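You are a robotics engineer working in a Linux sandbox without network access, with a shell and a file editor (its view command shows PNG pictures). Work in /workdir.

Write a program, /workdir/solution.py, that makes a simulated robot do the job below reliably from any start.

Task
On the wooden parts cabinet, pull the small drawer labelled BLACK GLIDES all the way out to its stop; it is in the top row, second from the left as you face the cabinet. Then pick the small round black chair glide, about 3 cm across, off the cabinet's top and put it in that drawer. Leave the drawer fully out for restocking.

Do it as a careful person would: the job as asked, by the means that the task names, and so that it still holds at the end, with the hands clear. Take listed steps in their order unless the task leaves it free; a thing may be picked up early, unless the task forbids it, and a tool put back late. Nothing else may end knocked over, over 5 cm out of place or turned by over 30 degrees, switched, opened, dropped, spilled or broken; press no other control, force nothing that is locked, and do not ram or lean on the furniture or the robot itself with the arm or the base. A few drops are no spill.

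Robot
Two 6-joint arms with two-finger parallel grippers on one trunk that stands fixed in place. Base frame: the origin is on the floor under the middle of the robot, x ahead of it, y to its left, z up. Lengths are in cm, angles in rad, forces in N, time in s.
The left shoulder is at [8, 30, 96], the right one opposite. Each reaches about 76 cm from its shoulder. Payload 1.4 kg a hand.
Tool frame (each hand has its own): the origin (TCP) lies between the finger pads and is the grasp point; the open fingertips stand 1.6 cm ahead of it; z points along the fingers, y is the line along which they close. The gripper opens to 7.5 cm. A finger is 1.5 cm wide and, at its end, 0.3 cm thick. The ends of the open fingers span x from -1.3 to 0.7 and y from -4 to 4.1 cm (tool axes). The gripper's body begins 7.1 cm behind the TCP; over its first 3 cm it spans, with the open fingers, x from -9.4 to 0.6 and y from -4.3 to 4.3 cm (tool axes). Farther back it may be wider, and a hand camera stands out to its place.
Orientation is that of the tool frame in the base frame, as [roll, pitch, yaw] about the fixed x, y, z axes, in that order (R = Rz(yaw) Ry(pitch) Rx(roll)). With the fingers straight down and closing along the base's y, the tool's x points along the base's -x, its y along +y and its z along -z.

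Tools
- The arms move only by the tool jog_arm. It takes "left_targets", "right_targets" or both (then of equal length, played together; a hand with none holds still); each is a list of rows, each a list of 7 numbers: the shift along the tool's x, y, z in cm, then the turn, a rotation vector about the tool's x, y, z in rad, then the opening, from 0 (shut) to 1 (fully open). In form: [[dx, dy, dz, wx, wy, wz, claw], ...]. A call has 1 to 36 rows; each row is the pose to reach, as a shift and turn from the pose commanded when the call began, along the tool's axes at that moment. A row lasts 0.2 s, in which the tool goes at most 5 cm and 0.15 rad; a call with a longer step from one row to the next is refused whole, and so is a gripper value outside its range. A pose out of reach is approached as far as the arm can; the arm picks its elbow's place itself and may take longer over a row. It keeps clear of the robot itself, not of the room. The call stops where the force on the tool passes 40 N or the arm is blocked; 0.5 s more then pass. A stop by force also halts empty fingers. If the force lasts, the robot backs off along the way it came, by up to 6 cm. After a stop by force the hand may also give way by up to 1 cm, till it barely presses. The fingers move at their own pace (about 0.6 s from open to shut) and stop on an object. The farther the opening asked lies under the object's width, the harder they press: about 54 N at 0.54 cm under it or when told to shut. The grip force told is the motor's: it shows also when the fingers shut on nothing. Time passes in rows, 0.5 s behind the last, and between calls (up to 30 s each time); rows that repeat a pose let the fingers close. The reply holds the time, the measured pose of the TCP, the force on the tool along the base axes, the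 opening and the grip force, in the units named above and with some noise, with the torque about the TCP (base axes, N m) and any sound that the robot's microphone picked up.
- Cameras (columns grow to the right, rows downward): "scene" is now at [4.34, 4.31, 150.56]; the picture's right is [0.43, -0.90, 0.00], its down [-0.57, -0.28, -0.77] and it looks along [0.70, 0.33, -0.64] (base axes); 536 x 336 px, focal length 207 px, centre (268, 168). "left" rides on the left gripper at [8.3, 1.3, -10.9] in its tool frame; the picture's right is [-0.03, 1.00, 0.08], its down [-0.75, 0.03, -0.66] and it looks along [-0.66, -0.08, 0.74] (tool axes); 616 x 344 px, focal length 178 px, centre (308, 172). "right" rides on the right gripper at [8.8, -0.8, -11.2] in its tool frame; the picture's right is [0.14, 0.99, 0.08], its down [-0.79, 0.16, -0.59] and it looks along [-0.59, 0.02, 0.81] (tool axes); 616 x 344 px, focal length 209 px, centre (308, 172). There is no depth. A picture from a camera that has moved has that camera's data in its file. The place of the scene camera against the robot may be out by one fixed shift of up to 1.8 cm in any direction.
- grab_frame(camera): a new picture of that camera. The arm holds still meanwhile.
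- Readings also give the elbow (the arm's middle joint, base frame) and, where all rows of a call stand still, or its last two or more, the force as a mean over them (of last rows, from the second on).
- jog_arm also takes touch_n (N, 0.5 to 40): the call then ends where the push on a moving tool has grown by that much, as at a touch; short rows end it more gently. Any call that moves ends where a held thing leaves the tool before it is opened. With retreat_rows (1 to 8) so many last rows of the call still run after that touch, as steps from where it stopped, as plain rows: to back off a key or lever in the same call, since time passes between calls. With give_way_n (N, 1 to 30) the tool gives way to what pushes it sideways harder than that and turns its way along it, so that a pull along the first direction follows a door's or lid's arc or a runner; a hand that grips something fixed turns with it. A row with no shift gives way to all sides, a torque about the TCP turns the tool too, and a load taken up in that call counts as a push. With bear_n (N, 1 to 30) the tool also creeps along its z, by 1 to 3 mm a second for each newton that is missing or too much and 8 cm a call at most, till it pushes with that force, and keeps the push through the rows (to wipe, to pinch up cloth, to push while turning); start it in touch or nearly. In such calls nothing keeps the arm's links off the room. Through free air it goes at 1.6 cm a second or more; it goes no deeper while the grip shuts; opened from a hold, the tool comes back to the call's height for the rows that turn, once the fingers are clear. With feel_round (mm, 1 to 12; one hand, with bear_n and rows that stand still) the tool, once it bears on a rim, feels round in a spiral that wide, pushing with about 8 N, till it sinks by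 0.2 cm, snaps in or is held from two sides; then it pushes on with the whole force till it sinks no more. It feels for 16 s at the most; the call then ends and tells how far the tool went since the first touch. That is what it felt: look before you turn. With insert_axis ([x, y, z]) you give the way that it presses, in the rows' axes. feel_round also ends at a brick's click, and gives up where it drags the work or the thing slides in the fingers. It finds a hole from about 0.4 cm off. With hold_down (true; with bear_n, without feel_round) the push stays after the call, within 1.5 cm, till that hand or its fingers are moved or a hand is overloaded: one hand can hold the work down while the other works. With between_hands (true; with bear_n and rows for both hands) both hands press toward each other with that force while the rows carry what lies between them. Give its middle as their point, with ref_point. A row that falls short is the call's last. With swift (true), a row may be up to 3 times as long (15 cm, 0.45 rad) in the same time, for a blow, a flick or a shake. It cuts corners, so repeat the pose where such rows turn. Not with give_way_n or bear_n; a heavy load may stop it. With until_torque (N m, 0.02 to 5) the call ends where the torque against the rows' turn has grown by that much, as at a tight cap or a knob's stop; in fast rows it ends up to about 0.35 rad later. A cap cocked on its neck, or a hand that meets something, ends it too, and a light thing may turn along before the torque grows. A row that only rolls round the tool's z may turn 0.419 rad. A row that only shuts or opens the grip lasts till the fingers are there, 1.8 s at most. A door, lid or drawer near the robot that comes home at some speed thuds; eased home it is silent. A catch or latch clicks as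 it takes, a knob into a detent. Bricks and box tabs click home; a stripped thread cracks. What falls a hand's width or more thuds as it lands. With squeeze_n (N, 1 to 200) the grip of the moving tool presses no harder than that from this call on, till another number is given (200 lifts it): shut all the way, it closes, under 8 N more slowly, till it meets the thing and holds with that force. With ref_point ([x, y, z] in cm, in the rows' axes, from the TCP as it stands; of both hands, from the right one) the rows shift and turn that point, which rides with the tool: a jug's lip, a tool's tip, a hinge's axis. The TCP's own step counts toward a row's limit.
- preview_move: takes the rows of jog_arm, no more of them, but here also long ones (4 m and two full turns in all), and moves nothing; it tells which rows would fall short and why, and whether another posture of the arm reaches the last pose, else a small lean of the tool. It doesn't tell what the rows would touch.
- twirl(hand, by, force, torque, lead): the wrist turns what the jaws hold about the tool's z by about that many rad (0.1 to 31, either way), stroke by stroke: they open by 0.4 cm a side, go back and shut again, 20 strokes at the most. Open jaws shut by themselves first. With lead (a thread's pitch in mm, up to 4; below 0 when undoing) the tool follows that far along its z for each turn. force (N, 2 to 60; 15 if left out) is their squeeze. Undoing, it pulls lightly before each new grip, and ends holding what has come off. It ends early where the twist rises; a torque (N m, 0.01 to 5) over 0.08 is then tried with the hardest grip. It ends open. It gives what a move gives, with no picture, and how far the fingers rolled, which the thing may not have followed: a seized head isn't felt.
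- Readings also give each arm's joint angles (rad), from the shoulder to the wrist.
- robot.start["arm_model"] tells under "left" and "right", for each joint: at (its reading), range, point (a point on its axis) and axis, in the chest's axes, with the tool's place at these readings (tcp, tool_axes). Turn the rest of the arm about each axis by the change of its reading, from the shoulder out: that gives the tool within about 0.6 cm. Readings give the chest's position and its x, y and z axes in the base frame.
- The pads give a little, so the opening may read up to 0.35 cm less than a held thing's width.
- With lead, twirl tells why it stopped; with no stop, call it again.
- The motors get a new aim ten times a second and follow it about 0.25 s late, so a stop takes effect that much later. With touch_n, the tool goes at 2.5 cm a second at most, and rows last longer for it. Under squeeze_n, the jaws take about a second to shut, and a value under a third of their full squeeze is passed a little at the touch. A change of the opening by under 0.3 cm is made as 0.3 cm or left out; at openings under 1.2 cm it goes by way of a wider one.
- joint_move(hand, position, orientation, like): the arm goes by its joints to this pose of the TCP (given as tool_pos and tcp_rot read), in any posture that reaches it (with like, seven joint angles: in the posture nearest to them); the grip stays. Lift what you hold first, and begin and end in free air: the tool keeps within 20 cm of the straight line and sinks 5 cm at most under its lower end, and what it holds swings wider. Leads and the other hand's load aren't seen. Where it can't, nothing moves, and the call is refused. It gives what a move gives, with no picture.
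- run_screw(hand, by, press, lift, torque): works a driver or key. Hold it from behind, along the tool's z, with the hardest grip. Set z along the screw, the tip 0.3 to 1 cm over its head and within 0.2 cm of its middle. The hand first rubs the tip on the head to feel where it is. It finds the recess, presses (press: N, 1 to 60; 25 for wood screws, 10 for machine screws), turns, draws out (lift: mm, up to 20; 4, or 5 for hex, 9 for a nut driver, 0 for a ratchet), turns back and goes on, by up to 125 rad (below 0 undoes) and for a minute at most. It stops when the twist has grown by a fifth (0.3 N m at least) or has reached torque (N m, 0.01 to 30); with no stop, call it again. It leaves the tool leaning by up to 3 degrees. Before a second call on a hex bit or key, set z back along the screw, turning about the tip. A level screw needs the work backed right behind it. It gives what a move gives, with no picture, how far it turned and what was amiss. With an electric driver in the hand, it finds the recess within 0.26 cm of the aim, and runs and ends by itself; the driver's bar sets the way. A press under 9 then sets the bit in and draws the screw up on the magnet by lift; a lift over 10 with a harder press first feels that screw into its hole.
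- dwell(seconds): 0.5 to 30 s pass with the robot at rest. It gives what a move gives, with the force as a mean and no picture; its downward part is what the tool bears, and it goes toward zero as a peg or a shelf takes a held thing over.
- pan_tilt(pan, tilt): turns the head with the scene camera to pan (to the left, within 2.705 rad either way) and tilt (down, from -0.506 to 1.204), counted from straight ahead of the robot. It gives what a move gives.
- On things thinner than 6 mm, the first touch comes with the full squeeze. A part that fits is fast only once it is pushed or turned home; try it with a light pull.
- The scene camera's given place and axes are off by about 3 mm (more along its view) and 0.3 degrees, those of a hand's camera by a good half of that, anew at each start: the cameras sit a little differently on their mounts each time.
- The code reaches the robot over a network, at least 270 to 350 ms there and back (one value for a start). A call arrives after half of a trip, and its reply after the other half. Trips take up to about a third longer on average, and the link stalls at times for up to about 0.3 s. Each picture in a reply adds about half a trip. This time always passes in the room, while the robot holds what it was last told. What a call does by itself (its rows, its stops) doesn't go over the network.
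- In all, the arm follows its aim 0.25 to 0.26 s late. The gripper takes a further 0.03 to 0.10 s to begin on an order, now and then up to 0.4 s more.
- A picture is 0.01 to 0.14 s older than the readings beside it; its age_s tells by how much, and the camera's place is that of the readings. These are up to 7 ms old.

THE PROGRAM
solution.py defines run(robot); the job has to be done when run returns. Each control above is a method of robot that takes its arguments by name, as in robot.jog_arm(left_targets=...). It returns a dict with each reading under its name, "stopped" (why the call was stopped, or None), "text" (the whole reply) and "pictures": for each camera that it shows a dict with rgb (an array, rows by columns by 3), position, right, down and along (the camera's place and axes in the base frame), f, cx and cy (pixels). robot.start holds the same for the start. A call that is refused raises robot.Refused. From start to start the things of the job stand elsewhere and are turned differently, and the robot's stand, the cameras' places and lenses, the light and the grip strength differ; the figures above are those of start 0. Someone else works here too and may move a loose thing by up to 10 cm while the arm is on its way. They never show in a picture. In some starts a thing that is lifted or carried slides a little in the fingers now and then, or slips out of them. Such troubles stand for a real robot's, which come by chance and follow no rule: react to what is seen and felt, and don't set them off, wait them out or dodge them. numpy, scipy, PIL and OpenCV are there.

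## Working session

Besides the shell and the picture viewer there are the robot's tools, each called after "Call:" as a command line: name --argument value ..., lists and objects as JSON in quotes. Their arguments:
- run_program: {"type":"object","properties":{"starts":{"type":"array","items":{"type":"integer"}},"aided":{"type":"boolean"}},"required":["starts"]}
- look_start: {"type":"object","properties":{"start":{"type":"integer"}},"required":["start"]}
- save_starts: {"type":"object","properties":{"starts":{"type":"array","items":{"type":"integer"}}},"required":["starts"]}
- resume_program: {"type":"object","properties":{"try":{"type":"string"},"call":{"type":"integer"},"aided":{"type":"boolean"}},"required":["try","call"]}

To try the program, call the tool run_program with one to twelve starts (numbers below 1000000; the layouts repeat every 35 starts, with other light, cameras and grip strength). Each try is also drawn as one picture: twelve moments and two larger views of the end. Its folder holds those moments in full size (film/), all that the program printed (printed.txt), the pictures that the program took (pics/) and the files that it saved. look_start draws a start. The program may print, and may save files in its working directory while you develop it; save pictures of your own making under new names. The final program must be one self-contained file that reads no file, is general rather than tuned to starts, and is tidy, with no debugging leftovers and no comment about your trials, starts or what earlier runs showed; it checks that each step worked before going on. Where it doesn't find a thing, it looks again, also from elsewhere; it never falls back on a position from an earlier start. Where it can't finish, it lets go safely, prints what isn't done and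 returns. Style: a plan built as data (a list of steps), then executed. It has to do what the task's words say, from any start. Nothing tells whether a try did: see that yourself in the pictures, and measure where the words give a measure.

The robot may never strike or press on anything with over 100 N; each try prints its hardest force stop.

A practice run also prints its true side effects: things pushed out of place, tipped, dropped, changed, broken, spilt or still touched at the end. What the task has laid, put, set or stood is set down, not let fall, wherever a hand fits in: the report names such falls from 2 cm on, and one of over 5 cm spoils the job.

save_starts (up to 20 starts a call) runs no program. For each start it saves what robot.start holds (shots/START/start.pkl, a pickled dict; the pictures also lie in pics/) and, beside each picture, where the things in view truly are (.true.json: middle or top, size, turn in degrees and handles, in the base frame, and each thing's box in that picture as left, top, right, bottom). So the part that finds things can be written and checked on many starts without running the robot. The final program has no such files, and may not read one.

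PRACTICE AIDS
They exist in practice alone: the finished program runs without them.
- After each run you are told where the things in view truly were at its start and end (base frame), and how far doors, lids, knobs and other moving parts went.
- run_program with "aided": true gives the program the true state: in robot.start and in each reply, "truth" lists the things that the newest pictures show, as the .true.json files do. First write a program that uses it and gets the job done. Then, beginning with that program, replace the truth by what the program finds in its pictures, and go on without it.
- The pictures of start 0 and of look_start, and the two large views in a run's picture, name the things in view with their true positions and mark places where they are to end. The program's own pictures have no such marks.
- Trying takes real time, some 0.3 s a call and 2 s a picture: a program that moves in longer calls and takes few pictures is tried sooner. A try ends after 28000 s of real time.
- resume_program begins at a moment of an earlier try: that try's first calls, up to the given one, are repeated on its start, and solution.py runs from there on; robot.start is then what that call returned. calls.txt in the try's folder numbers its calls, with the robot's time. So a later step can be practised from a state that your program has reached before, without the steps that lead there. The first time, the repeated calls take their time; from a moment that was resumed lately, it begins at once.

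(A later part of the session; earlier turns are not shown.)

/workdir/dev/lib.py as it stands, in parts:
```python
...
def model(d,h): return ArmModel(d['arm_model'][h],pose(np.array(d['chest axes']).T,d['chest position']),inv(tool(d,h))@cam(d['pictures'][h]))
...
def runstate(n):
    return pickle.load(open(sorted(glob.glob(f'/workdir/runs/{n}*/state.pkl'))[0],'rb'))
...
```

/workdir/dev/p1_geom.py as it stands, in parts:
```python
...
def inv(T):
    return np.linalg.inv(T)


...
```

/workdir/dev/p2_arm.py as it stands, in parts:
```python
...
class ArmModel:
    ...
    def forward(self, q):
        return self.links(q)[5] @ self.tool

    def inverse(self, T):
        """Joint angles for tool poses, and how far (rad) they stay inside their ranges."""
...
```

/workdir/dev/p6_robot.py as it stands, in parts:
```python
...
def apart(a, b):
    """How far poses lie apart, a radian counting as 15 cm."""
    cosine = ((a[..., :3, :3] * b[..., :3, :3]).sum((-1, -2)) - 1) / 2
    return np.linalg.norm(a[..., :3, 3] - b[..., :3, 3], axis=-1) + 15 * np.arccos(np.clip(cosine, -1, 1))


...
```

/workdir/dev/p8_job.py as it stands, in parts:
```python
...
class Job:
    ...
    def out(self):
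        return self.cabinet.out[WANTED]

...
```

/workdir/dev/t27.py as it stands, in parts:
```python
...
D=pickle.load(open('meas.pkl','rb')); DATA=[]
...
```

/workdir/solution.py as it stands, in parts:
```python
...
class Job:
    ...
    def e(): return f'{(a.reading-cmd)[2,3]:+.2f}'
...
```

```bash
cd /workdir/dev && cat dbg.py mk.sh lib.py lg.sh ed.py; cat t26.py t27.py
```

```text
import pickle as _pk, traceback as _tb, time as _tm
_C={}; _L=[]; _T=[]; _J=[]
def _say(*a): _T.append(f"{_J[0].readings['t'] if _J else 0:6.1f} "+' '.join(str(np.round(x,2).tolist()) if isinstance(x,(np.ndarray,float)) else str(x) for x in a))
_call=Job.call
def _c(self,control,**k):
    _J[:]=[self]
    for a in self.arms: _C.setdefault(a.side,a.reading)
    r=_call(self,control,**k)
    if control=='jog_arm':
        h='left' if 'left_targets' in k else 'right'; a=self.arms[h=='right']; x=[l for l in r['text'].split('\n') if 'reach' in l or 'sound' in l.lower() or 'heard' in l]
        _C[h]=_C[h]@twist(np.array(k[h+'_targets'][-1][:6])); F=self.cabinet.frame[:3,:3]; _M.append((h,_C[h],a.reading,a.joints,a.width,r['stopped'],a.read('contact_force'),a.read('wrist_torque')))
        _say('  jog',h[0],len(k[h+'_targets']),'T' if 'touch_n' in k else '',a.pose[:3,3],'lag',((a.reading-_C[h])[:3,3]@F).round(1),'F',(a.read('contact_force')@self.cabinet.frame[:3,:3]).round(),'w',a.width,(r['stopped'] or '')[:90],*x)
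    return r
Job.call=_c
_fe=fit_eye
def fit_eye(view,eye,cabinet,pivot,spread,widths):
    _V[0]=view; o0=cabinet.out.copy(); e,q=_fe(view,eye,cabinet,pivot,spread,widths); j=_J[0]; c=list(j.readings['pictures'])[0]
    if c!='scene':
        a=j.arms[c=='right']; T=e@inv(a.model.camera); T0=eye@inv(a.model.camera); R=inv(cabinet.frame)@a.reading
        _say('LOOK',len(_L),c[0],'q',float(q),'d',T[:3,3]-T0[:3,3],np.degrees(rotvec(T@inv(T0))).round(1),'err',(T[:3,3]-R[:3,3]).round(1),np.degrees(rotvec(T@inv(R))).round(1),'out',float(cabinet.out[WANTED]))
        p=dict(j.readings['pictures'][c]); p['rgb']=np.array(p['rgb'])
        _L.append(dict(pic=p,hidden=np.packbits(view.hidden),eye0=eye,eye=e,q=q,out0=o0,out=cabinet.out.copy(),side=c,joints=a.joints,width=a.width,camera=a.model.camera,frame=cabinet.frame,args=(pivot,spread,widths),taken=np.packbits(cabinet.clutter.taken),t=j.readings['t']))
    else: _say('scene',float(q))
    return e,q
_sg=search_glide; _V=[None]
def search_glide(view,eye,*a):
    g=_sg(view,eye,*a)
    if view is not _V[0]:
        j=_J[0]; p=dict(j.readings['pictures'][_L[-1]['side']]); p['rgb']=np.array(p['rgb']); _L.append(dict(_L[-1],pic=p,hidden=np.packbits(view.hidden),eye=eye,eye0=eye,q=0,glides=[]))
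    _say('GLIDE',len(_L)-1,g[1],float(g[0])); _L[-1].setdefault('glides',[]).append((a,g[1])); return g
_bo=best_of
def best_of(ch,f):
    _say('CHOOSE',f[-22:],[(c.arm.side[0],round(float(c.ease),2),round(float(c.merit),2)) for c in ch]); c=_bo(ch,f)
    T=c.pose[0] if isinstance(c.pose,tuple) else c.pose
    _T[-1]+=f' -> {c.arm.side[0]} '+(str(T[:,:3,3].round().tolist()) if T.ndim==3 else f'{T[:3,3].round(1).tolist()} z{T[:3,2].round(2).tolist()} y{T[:3,1].round(2).tolist()}')
    return c
_S=[]; _M=[]
def _state(j):
    c=j.cabinet
    return c and dict(readings={k:v for k,v in j.readings.items() if k!='pictures'},frame=c.frame,out=c.out.copy(),seen=c.seen.copy(),taken=c.clutter.taken,arms=[(a.error,a.seen_at,a.aim,a.opening) for a in j.arms],glide=j.glide,grip=j.grip,hold=j.hold,goal=_G[-1:])
_G=[]; _tr=Arm.travel
def _t(self,goal): _G.append((self.side,goal)); return _tr(self,goal)
Arm.travel=_t
def _wrap(n,f):
    def g(j):
        _say('==',n,f.__name__)
        try: return f(j)
        except Failed as e:
            _say('FAILED',len(_S),e); _S.append(_state(j)); raise
    return f and g
PLAN[:]=[s._replace(do=_wrap(s.name,s.do),check=_wrap('check',s.check)) for s in PLAN]
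_run=run
def run(robot):
    try: _run(robot)
    except Exception: _say(_tb.format_exc()); raise
    finally:
        open('log.txt','w').write('\n'.join(_T).replace(', ',',').replace('.0,',',').replace('.0]',']')+'\n'); _pk.dump(({k:v for k,v in robot.start.items() if k!='pictures'},_L),open('log.pkl','wb')); _pk.dump((dict(robot.start),_S,_M),open('state.pkl','wb'))
#!/bin/sh
cd /workdir/dev; cat p[1-9]_*.py dbg.py > ../solution.py; python3 -m py_compile ../solution.py && echo built
from common import *
import glob,sys,time
for f in sorted(glob.glob('/workdir/dev/p[0-9]*_*.py')): exec(compile(open(f).read(),f,'exec'))
def tool(d,h): return pose(Rotation.from_euler('xyz',d[h+'_tcp_rot']).as_matrix(),d[h+'_tool_pos'])
def cam(p): return pose(np.array([p['right'],p['down'],p['along']]).T,p['position'])
def model(d,h): return ArmModel(d['arm_model'][h],pose(np.array(d['chest axes']).T,d['chest position']),inv(tool(d,h))@cam(d['pictures'][h]))
def mkview(st,r,c):
    parts=[]; p=r['pictures'][c]
    for h in ('left','right'):
        m=model(st,h)
        if h==c:
            T=cam(p)@inv(m.camera); parts+=[np.c_[apply(T,x[:,:3]),x[:,3]+.25] for x in m.hand_parts(r[h+'_width'])[:4]]
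        else:
            a,b=m.spheres(np.array(r[h+'_joint angles'])[JOINTS],7.5); parts+=list(np.c_[a,b+1.5][:,None])
    return View(p,parts)
def draw(view,eye,cab,S=2,text=''):
    im=cv2.resize(view.rgb,None,fx=S,fy=S,interpolation=cv2.INTER_CUBIC).clip(0,255).astype(np.uint8)
    cs,_=cv2.findContours(cv2.resize(np.uint8(view.hidden),None,fx=S,fy=S),cv2.RETR_LIST,cv2.CHAIN_APPROX_SIMPLE); cv2.drawContours(im,cs,-1,(0,100,255),1)
    o=Outline(view,eye,cab.looks()); px=view.project(eye,o.points); f,w=o.match(view,px,2)
    good=(w>.2)&(np.abs(((f-px)*o.normals).sum(1))<1.2)
    for p,g,c,sh in zip((px+.5)*S,good,o.crease,view.index(px)[2]):
        if sh: cv2.circle(im,(int(p[0]),int(p[1])),1 if S>1 else 0,((0,255,255) if c else (0,255,0)) if g else ((255,0,255) if c else (255,0,0)),-1)
    cv2.putText(im,text,(4,14),0,.45,(255,255,0),1)
    return im
def sheet(ims,name,cols=3):
    h=max(i.shape[0] for i in ims); w=max(i.shape[1] for i in ims)
    W=Image.new('RGB',(w*cols,h*((len(ims)+cols-1)//cols)))
    for i,im in enumerate(ims): W.paste(Image.fromarray(im),((i%cols)*w,(i//cols)*h))
    W.save(f'/workdir/pics/{name}.png')

def truth(s):
    d,th=load(s)
    if not th: return d,None,None,[]
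    C=true_frame(th); Ci=inv(C); yaw=np.degrees(np.arctan2(C[1,0],C[0,0])); L=[]
    for c in ('scene','left','right'):
        p=f'/workdir/shots/{s}/pics/000_{c}.true.json'
        if os.path.exists(p): L+=json.load(open(p))['things']
    B={tuple(t['centre']):t for t in L if t['name']=='speaker battery' and 'size' in t}
    g=th.get('felt glide')
    return d,C,g and np.r_[apply(Ci,g['centre']),g['size'][0]],sorted([tuple(np.r_[apply(Ci,t['centre'])[:2],(t['yaw']-yaw)%180].round(1).tolist()) for t in B.values()])
def rectv(v,e,o,a,b,na,nb,img=None):
    i,j=np.meshgrid(np.arange(na),np.arange(nb)); P=np.array(o)+i[...,None]*np.array(a)+j[...,None]*np.array(b)
    uv=v.project(e,P.reshape(-1,3)).reshape(nb,na,2).astype(np.float32)
    return cv2.remap(v.rgb if img is None else img,uv[...,0],uv[...,1],cv2.INTER_CUBIC)
class FakeJob:
    def __init__(s,n):
        d,C,g,B=truth(n); s.readings=dict(d); s.g=g; s.B=B
        if C is None: C=pickle.load(open('/workdir/dev/fits.pkl','rb'))[n][0]
        s.cabinet=Cabinet(C); s.arms=[Arm(s,h) for h in ('left','right')]
    def fold(s):
        for h in ('left','right'): s.readings[h+'_joint angles']=np.insert(FOLDED,2,0)
    def clutter(s):
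        c=s.cabinet.clutter; t=c.taken&(c.cells[...,0]>9)
        for x,y,a in s.B: t|=(np.abs((c.cells-[x,y,0])@turn(Z,np.radians(a)))<=[3.7,5.2,1]).all(-1)
        c.keep(t)
def why(a,T,op,room):
    q,sp=a.posture(T); P,r=a.model.spheres(q,op); P=apply(inv(a.job.cabinet.frame),P); w=LEEWAY+.07*np.minimum(np.linalg.norm(P-T[:3,3],axis=1),25); e=(room(P)-r)/w; k=e.argmin()
    return f'j{np.minimum(q-a.model.low,a.model.high-q).argmin()} {sp:.2f} s{k} {e[k]:.2f} {P[k].round().astype(int)}'
def runlog(n):
    f=sorted(glob.glob(f'/workdir/runs/{n}*/log.pkl'))[0]; return pickle.load(open(f,'rb'))
def logview(l):
    h,w=l['pic']['rgb'].shape[:2]; hid=np.unpackbits(l['hidden'])[:h*w].reshape(h,w)>0
    old=View.cover; View.cover=lambda s,p:hid; v=View(l['pic'],[]); View.cover=old; return v
def show(l,i,S=1,eye=None,out=None):
    v=logview(l); cab=Cabinet(l['frame']); cab.out=l['out'] if out is None else out; e=l['eye'] if eye is None else eye
    im=draw(v,e,cab,S,f"{i} q{l['q']:.2f}")
    for a,g in l.get('glides',[]):
        if g is not None:
            for p in (glide_outline(v,e,np.array(g[0] if isinstance(g,tuple) else g)[None],1)[0][0]+.5)*S: cv2.circle(im,(int(p[0]),int(p[1])),S//2,(255,255,0),-1)
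    return im
def runstate(n):
    return pickle.load(open(sorted(glob.glob(f'/workdir/runs/{n}*/state.pkl'))[0],'rb'))
def jobat(n,k=0):
    st,S,M=runstate(n); s=S[k]
    class R: start=st
    j=Job(R); j.readings.update(s['readings']); c=j.cabinet=Cabinet(s['frame']); c.out,c.seen=s['out'],s['seen']; c.clutter.keep(s['taken'])
    for a,v in zip(j.arms,s['arms']): a.error,a.seen_at,a.aim,a.opening=v
    j.glide=s['glide']; j.grip,j.hold,j.goal=s['grip'],s['hold'],s['goal']
    return j
#!/bin/sh
# lg.sh RUN from-pattern n
grep -m1 -A${3:-60} "$2" /workdir/runs/$1*/log.txt | grep -v "camera there\|== check" | cut -c7-170 | sed 's/ lag \[[^]]*\]//; s/ out [0-9.]*$//; s/   jog/ j/'
def sub(f,a,b):
    f='/workdir/dev/'+f; s=open(f).read(); assert s.count(a)==1,(f,a,s.count(a)); open(f,'w').write(s.replace(a,b))
def cut(f,a,b,new):
    f='/workdir/dev/'+f; s=open(f).read(); i=s.index(a); j=s.index(b,i) if b else len(s); open(f,'w').write(s[:i]+new+s[j:])
from lib import *
import bundle
from multiprocessing import Pool
def meas(l):
    if l['q']<.5: return
    v=logview(l); cab=Cabinet(l['frame']); cab.out=l['out'].copy(); cab.seen[WANTED]=True; p=(l['eye']@inv(l['camera']))[:3,3]
    e,q=fit_eye(v,l['eye'],cab,p,np.repeat([.7,.03],3),(3,2,2))
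    if q<.75: return
    o=Outline(v,e,cab.looks()); P=o.points; px=v.project(e,P); f,w=o.match(v,px,2); r=((px-f)*o.normals).sum(1)
    J=np.array([((v.project(shift(p)@twist(1e-4*np.eye(6)[k])@shift(-p)@e,P)-px)*o.normals).sum(1)/1e-4 for k in range(6)]).T
    W=.05*w/(1+r**2)**2
    return dict(side=l['side'],joints=l['joints'],T=e@inv(l['camera']),read=cam(l['pic'])@inv(l['camera']),frame=l['frame'],H=J.T*W@J,q=q)
if __name__=='__main__':
    D=pickle.load(open('meas.pkl','rb')) if os.path.exists('meas.pkl') else {}
    for r in sys.argv[1:]:
        for f in sorted(glob.glob(f'/workdir/runs/{r}*/state.pkl')):
            n=f.split('/')[-2]
            with Pool(2) as pool: D[n]=[m for m in pool.map(meas,runlog(n)[1]) if m]
    pickle.dump(D,open('meas.pkl','wb'))
from lib import *
np.set_printoptions(linewidth=200,precision=2,suppress=True)
D=pickle.load(open('meas.pkl','rb')); DATA=[]
for n,ms in D.items():
    st=runstate(n)[0]
    for h in ('left','right'):
        m=model(st,h); rows=[]
        for x in ms:
            if x['side']!=h: continue
            q=x['joints']; Ls=m.links(q); R=x['read']; T=x['frame']@x['T']; F=x['frame'][:3,:3]
            P=np.array([apply(L,p) for L,p in zip(Ls,m.point)]); A=np.array([L[:3,:3]@a for L,a in zip(Ls,m.axis)])
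            J=np.c_[np.cross(A,R[:3,3]-P),A].T
            y=np.r_[(T-R)[:3,3],rotvec(T@inv(R))]; F6=np.kron(np.eye(2),F)
            C=F6@np.linalg.inv(x['H']+np.diag([.05]*3+[30]*3))@F6.T
            lever=np.cross(A,apply(R,np.array([-4,0,-12.]))-P)[:,2]
            rows.append((y,C,J,lever,R[:3,3],q))
        if len(rows)>2: DATA.append((n,h,rows))
if __name__=='__main__':
  for n,h,rows in DATA[:3]:
    print(n,h)
    for y,C,J,lv,p,q in rows[:14]: print(y[:3].round(1),np.degrees(y[3:]).round(1),'sd',np.sqrt(np.diag(C))[:3].max().round(2),'q',q.round(1),'lev',lv.round()[1:],'dq',np.degrees(np.linalg.solve(J[3:,3:],y[3:])).round(1))
```

```bash
cd /workdir/dev && cat > t28.py <<'EOF'
from t27 import *
from scipy.optimize import minimize
def skew(p): return np.cross(np.eye(3),p)
print([(n,h,len(r)) for n,h,r in DATA])
def design(n,h,rows):
    st=runstate(n)[0]; m=model(st,h); out=[]
    for y,C,J,lv,p,q in rows:
        R=m.forward(q)[:3,:3]
        Fr=np.eye(6); Fr[:3,3:]=-skew(p-rows[0][4])
        out.append((y,C,J,lv,Fr,np.kron(np.eye(2),R)))
    return out
DD=[design(*d) for d in DATA]
names='off1 off2 frameT frameYaw frameTilt camT camR noise1 noise2 nT nR'.split()
def build(th,rows):
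    s=np.exp(th[:11]); sag=th[11:17]*1e-3; bl=th[17:23]*1e-2
    A=np.vstack([np.c_[J*np.repeat(s[:2],3),Fr*np.r_[[s[2]]*3,s[4],s[4],s[3]],Rt*np.repeat(s[5:7],3)] for y,C,J,lv,Fr,Rt in rows])
    K=A@A.T; r=np.concatenate([y-J@(sag*lv+bl*np.tanh(lv/1.0)) for y,C,J,lv,Fr,Rt in rows])
    for i,(y,C,J,lv,Fr,Rt) in enumerate(rows): K[6*i:6*i+6,6*i:6*i+6]+=np.exp(th[23])*C+J*np.repeat(s[7:9],3)**2@J.T+np.diag(np.repeat(s[9:11],3)**2)
    return K,r
def nll(th):
    t=0
    for rows in DD:
        K,r=build(th,rows); L=np.linalg.cholesky(K); z=np.linalg.solve(L,r); t+=.5*z@z+np.log(np.diag(L)).sum()
    return t+.01*((th-th0)**2).sum()
th0=np.r_[np.log([.005,.03,1,.01,.003,.2,.004,.003,.005,.05,.002]),np.zeros(13)]
res=minimize(nll,th0,method='L-BFGS-B'); th=res.x
print(nll(th0),res.fun); np.set_printoptions(precision=4); print(dict(zip(names,np.exp(th[:11]).round(4).tolist()))); print('sag',th[11:17],'bl',th[17:23],'C',np.exp(th[23]))
E=[];E0=[]
for rows in DD:
    K,r=build(th,rows)
    for i in range(1,len(rows)):
        a=slice(0,6*i); b=slice(6*i,6*i+6); e=r[b]-K[b,a]@np.linalg.solve(K[a,a],r[a])
        if np.sqrt(np.diag(rows[i][1]))[:3].max()<.35: E.append(np.r_[i,e]); E0.append(rows[i][0]-rows[i-1][0])
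E=np.array(E);E0=np.array(E0); sc=np.repeat([1,57.3],3)
print(len(E),'model',np.sqrt((E[:,1:]**2).mean(0))*sc,'\nlast',np.sqrt((E0**2).mean(0))*sc); print('max',np.abs(E[:,1:]).max(0)*sc,np.abs(E0).max(0)*sc)
EOF
time python3 t28.py
```

```text
[('015_start2', 'left', 13), ('015_start2', 'right', 11), ('015_start3', 'left', 14), ('015_start4', 'left', 15), ('015_start4', 'right', 4), ('016_start2', 'right', 18), ('016_start5', 'left', 7), ('016_start5', 'right', 6), ('016_start6', 'left', 4), ('016_start6', 'right', 6), ('016_start7', 'left', 11)]
-1497.9953373351489 -1639.6087971422753
{'off1': 0.0003, 'off2': 0.0386, 'frameT': 0.9957, 'frameYaw': 0.0024, 'frameTilt': 0.0093, 'camT': 0.1774, 'camR': 0.0012, 'noise1': 0.001, 'noise2': 0.0001, 'nT': 0.0031, 'nR': 0.0001}
sag [ 0.     -0.0836 -0.0953 -0.561   0.2974  0.042 ] bl [ 0.     -0.7205  0.4281 -0.1535 -0.2821 -0.4063] C 1.2031537085671433
51 model [0.1767 0.1989 0.2423 0.4157 0.2833 0.2779] 
last [0.4236 0.4214 0.4698 1.4796 1.0628 2.007 ]
max [0.5666 0.5863 1.2349 2.3415 1.0566 0.8268] [ 1.2687  1.2722  1.6706  5.7463  4.6382 12.8136]
real	0m17.916s
user	0m19.064s
sys	0m0.152s
```

```bash
cd /workdir/dev && cat > t29.py <<'EOF'
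from t27 import *
from scipy.optimize import minimize
def skew(p): return np.cross(np.eye(3),p)
def design(n,h,rows):
    st=runstate(n)[0]; m=model(st,h); out=[]; last=None; o=D[n][0]['frame'][:3,3]
    for y,C,J,lv,p,q in rows:
        T=m.forward(q); R=T[:3,:3]
        Fr=np.eye(6); Fr[:3,3:]=-skew(p-o)
        out.append((y,C,np.c_[Fr,J,np.kron(np.eye(2),R)],0 if last is None else apart(T,last))); last=T
    return out
DD=[design(*d) for d in DATA]
ix=np.array([0,0,1,2,2,3, 4,5,5,6,6,6, 7,7,7,8,8,8])
def filt(th,rows):
    P=np.diag(np.exp(2*th[ix])); Q=np.diag(np.exp(2*th[9+ix])); x=np.zeros(18); t=0; E=[]
    for i,(y,C,B,d) in enumerate(rows):
        P=P+Q*min(1,.1+d/25); S=B@P@B.T+np.exp(th[18])*C; e=y-B@x; K=P@B.T@np.linalg.inv(S); t+=.5*e@np.linalg.solve(S,e)+.5*np.linalg.slogdet(S)[1]
        if i and np.sqrt(np.diag(C))[:3].max()<.35: E.append(np.r_[e,e@np.linalg.solve(S,e),np.sqrt(np.diag(B@P@B.T))])
        x=x+K@e; P=P-K@S@K.T
    return t,E
th0=np.r_[np.log([1,1,.005,.005,.003,.008,.04,.18,.003]),np.log([.05,.05,.0005,.0005,.001,.001,.003,.01,.0005]),0]
f=lambda th:sum(filt(th,r)[0] for r in DD)+.1*((th-th0)**2).sum()
res=minimize(f,th0,method='L-BFGS-B'); th=res.x; np.set_printoptions(precision=4)
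print(f(th0),res.fun,'\nprior',np.exp(th[:9]),'\ndrift',np.exp(th[9:18]),np.exp(th[18]))
E=np.vstack([filt(th,r)[1] for r in DD if filt(th,r)[1]]); sc=np.r_[np.repeat([1,57.3],3),1,np.repeat([1,57.3],3)]
print(np.sqrt((E**2).mean(0))*sc,'\n',np.abs(E).max(0)*sc)
EOF
time python3 t29.py; grep -h "LOOK" /workdir/runs/01[56]*/log.txt | awk '{print $6}' | sort -n | tr '\n' ' '
```

```text
-1590.076039314421 -1637.4353226168319 
prior [1.0929 0.5338 0.0055 0.0019 0.0014 0.0024 0.0382 0.1394 0.0005] 
drift [0.0127 0.0102 0.0003 0.0007 0.0035 0.0002 0.0005 0.0349 0.0013] 0.9975814227892075
[0.1375 0.2155 0.1911 0.4072 0.2962 0.3668 5.0359 0.1721 0.2387 0.1758 0.2874 0.2971 0.3224] 
 [ 0.3278  0.8726  0.7907  1.946   1.1077  1.5619 18.28    0.3797  0.5925  0.5247  0.8278  0.9417  0.6527]
0.4 0.53 0.54 0.55 0.59 0.65 0.67 0.67 0.7 0.7 0.73 0.74 0.74 0.75 0.76 0.76 0.78 0.78 0.79 0.81 0.81 0.81 0.82 0.82 0.83 0.85 0.85 0.87 0.87 0.87 0.88 0.88 0.88 0.88 0.89 0.9 0.9 0.9 0.9 0.9 0.9 0.9 0.91 0.91 0.91 0.91 0.91 0.91 0.92 0.92 0.92 0.93 0.93 0.93 0.93 0.93 0.93 0.94 0.94 0.94 0.94 0.94 0.95 0.95 0.95 0.95 0.95 0.95 0.95 0.95 0.95 0.95 0.95 0.95 0.96 0.96 0.96 0.96 0.96 0.96 0.96 0.97 0.97 0.97 0.97 0.97 0.97 0.97 0.97 0.97 0.97 0.97 0.98 0.98 0.98 0.98 0.98 0.98 0.98 0.98 0.98 0.98 0.99 0.99 0.99 0.99 0.99 0.99 0.99 0.99 0.99 0.99 0.99 0.99 0.99 1.0 1.0 1.0 1.0 1.0 1.0 1.0 1.0 1.0 1.0 1.0 
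real	0m8.973s
user	0m11.396s
sys	0m0.091s
```

```bash
cd /workdir/dev && cat > t30.py <<'EOF'
from lib import *
for n in ('016_start2','016_start5','016_start7'):
    st,S,M=runstate(n)
    for h in ('left','right'):
        m=model(st,h); R=np.array([x[2] for x in M if x[0]==h]); q=np.array([x[3] for x in M if x[0]==h]); qi=m.inverse(R)[0]
        print(n,h,len(q),'fwd',apart(m.forward(q),R).max().round(3),'round',apart(m.forward(qi),R).max().round(3),np.abs(qi-q).max(0).round(3))
print(m.low,m.high)
EOF
python3 t30.py
```

```text
016_start2 left 1 fwd 0.074 round 0.006 [0.002 0.001 0.    0.001 0.003 0.002]
016_start2 right 83 fwd 0.182 round 0.004 [0.002 0.003 0.006 0.005 0.003 0.003]
016_start5 left 13 fwd 0.096 round 0.007 [0.006 0.002 0.002 0.001 0.002 0.005]
016_start5 right 43 fwd 0.166 round 0.006 [0.004 0.009 0.018 0.011 0.004 0.004]
016_start7 left 52 fwd 0.167 round 0.003 [0.004 0.003 0.004 0.004 0.002 0.005]
016_start7 right 1 fwd 0.046 round 0.0 [0.001 0.001 0.    0.    0.001 0.001]
[-2.58309    -1.53589     0.39025933 -1.53589     0.03491    -2.05949   ] [3.01942 2.05949 3.05433 1.53589 3.10669 2.05949]
```

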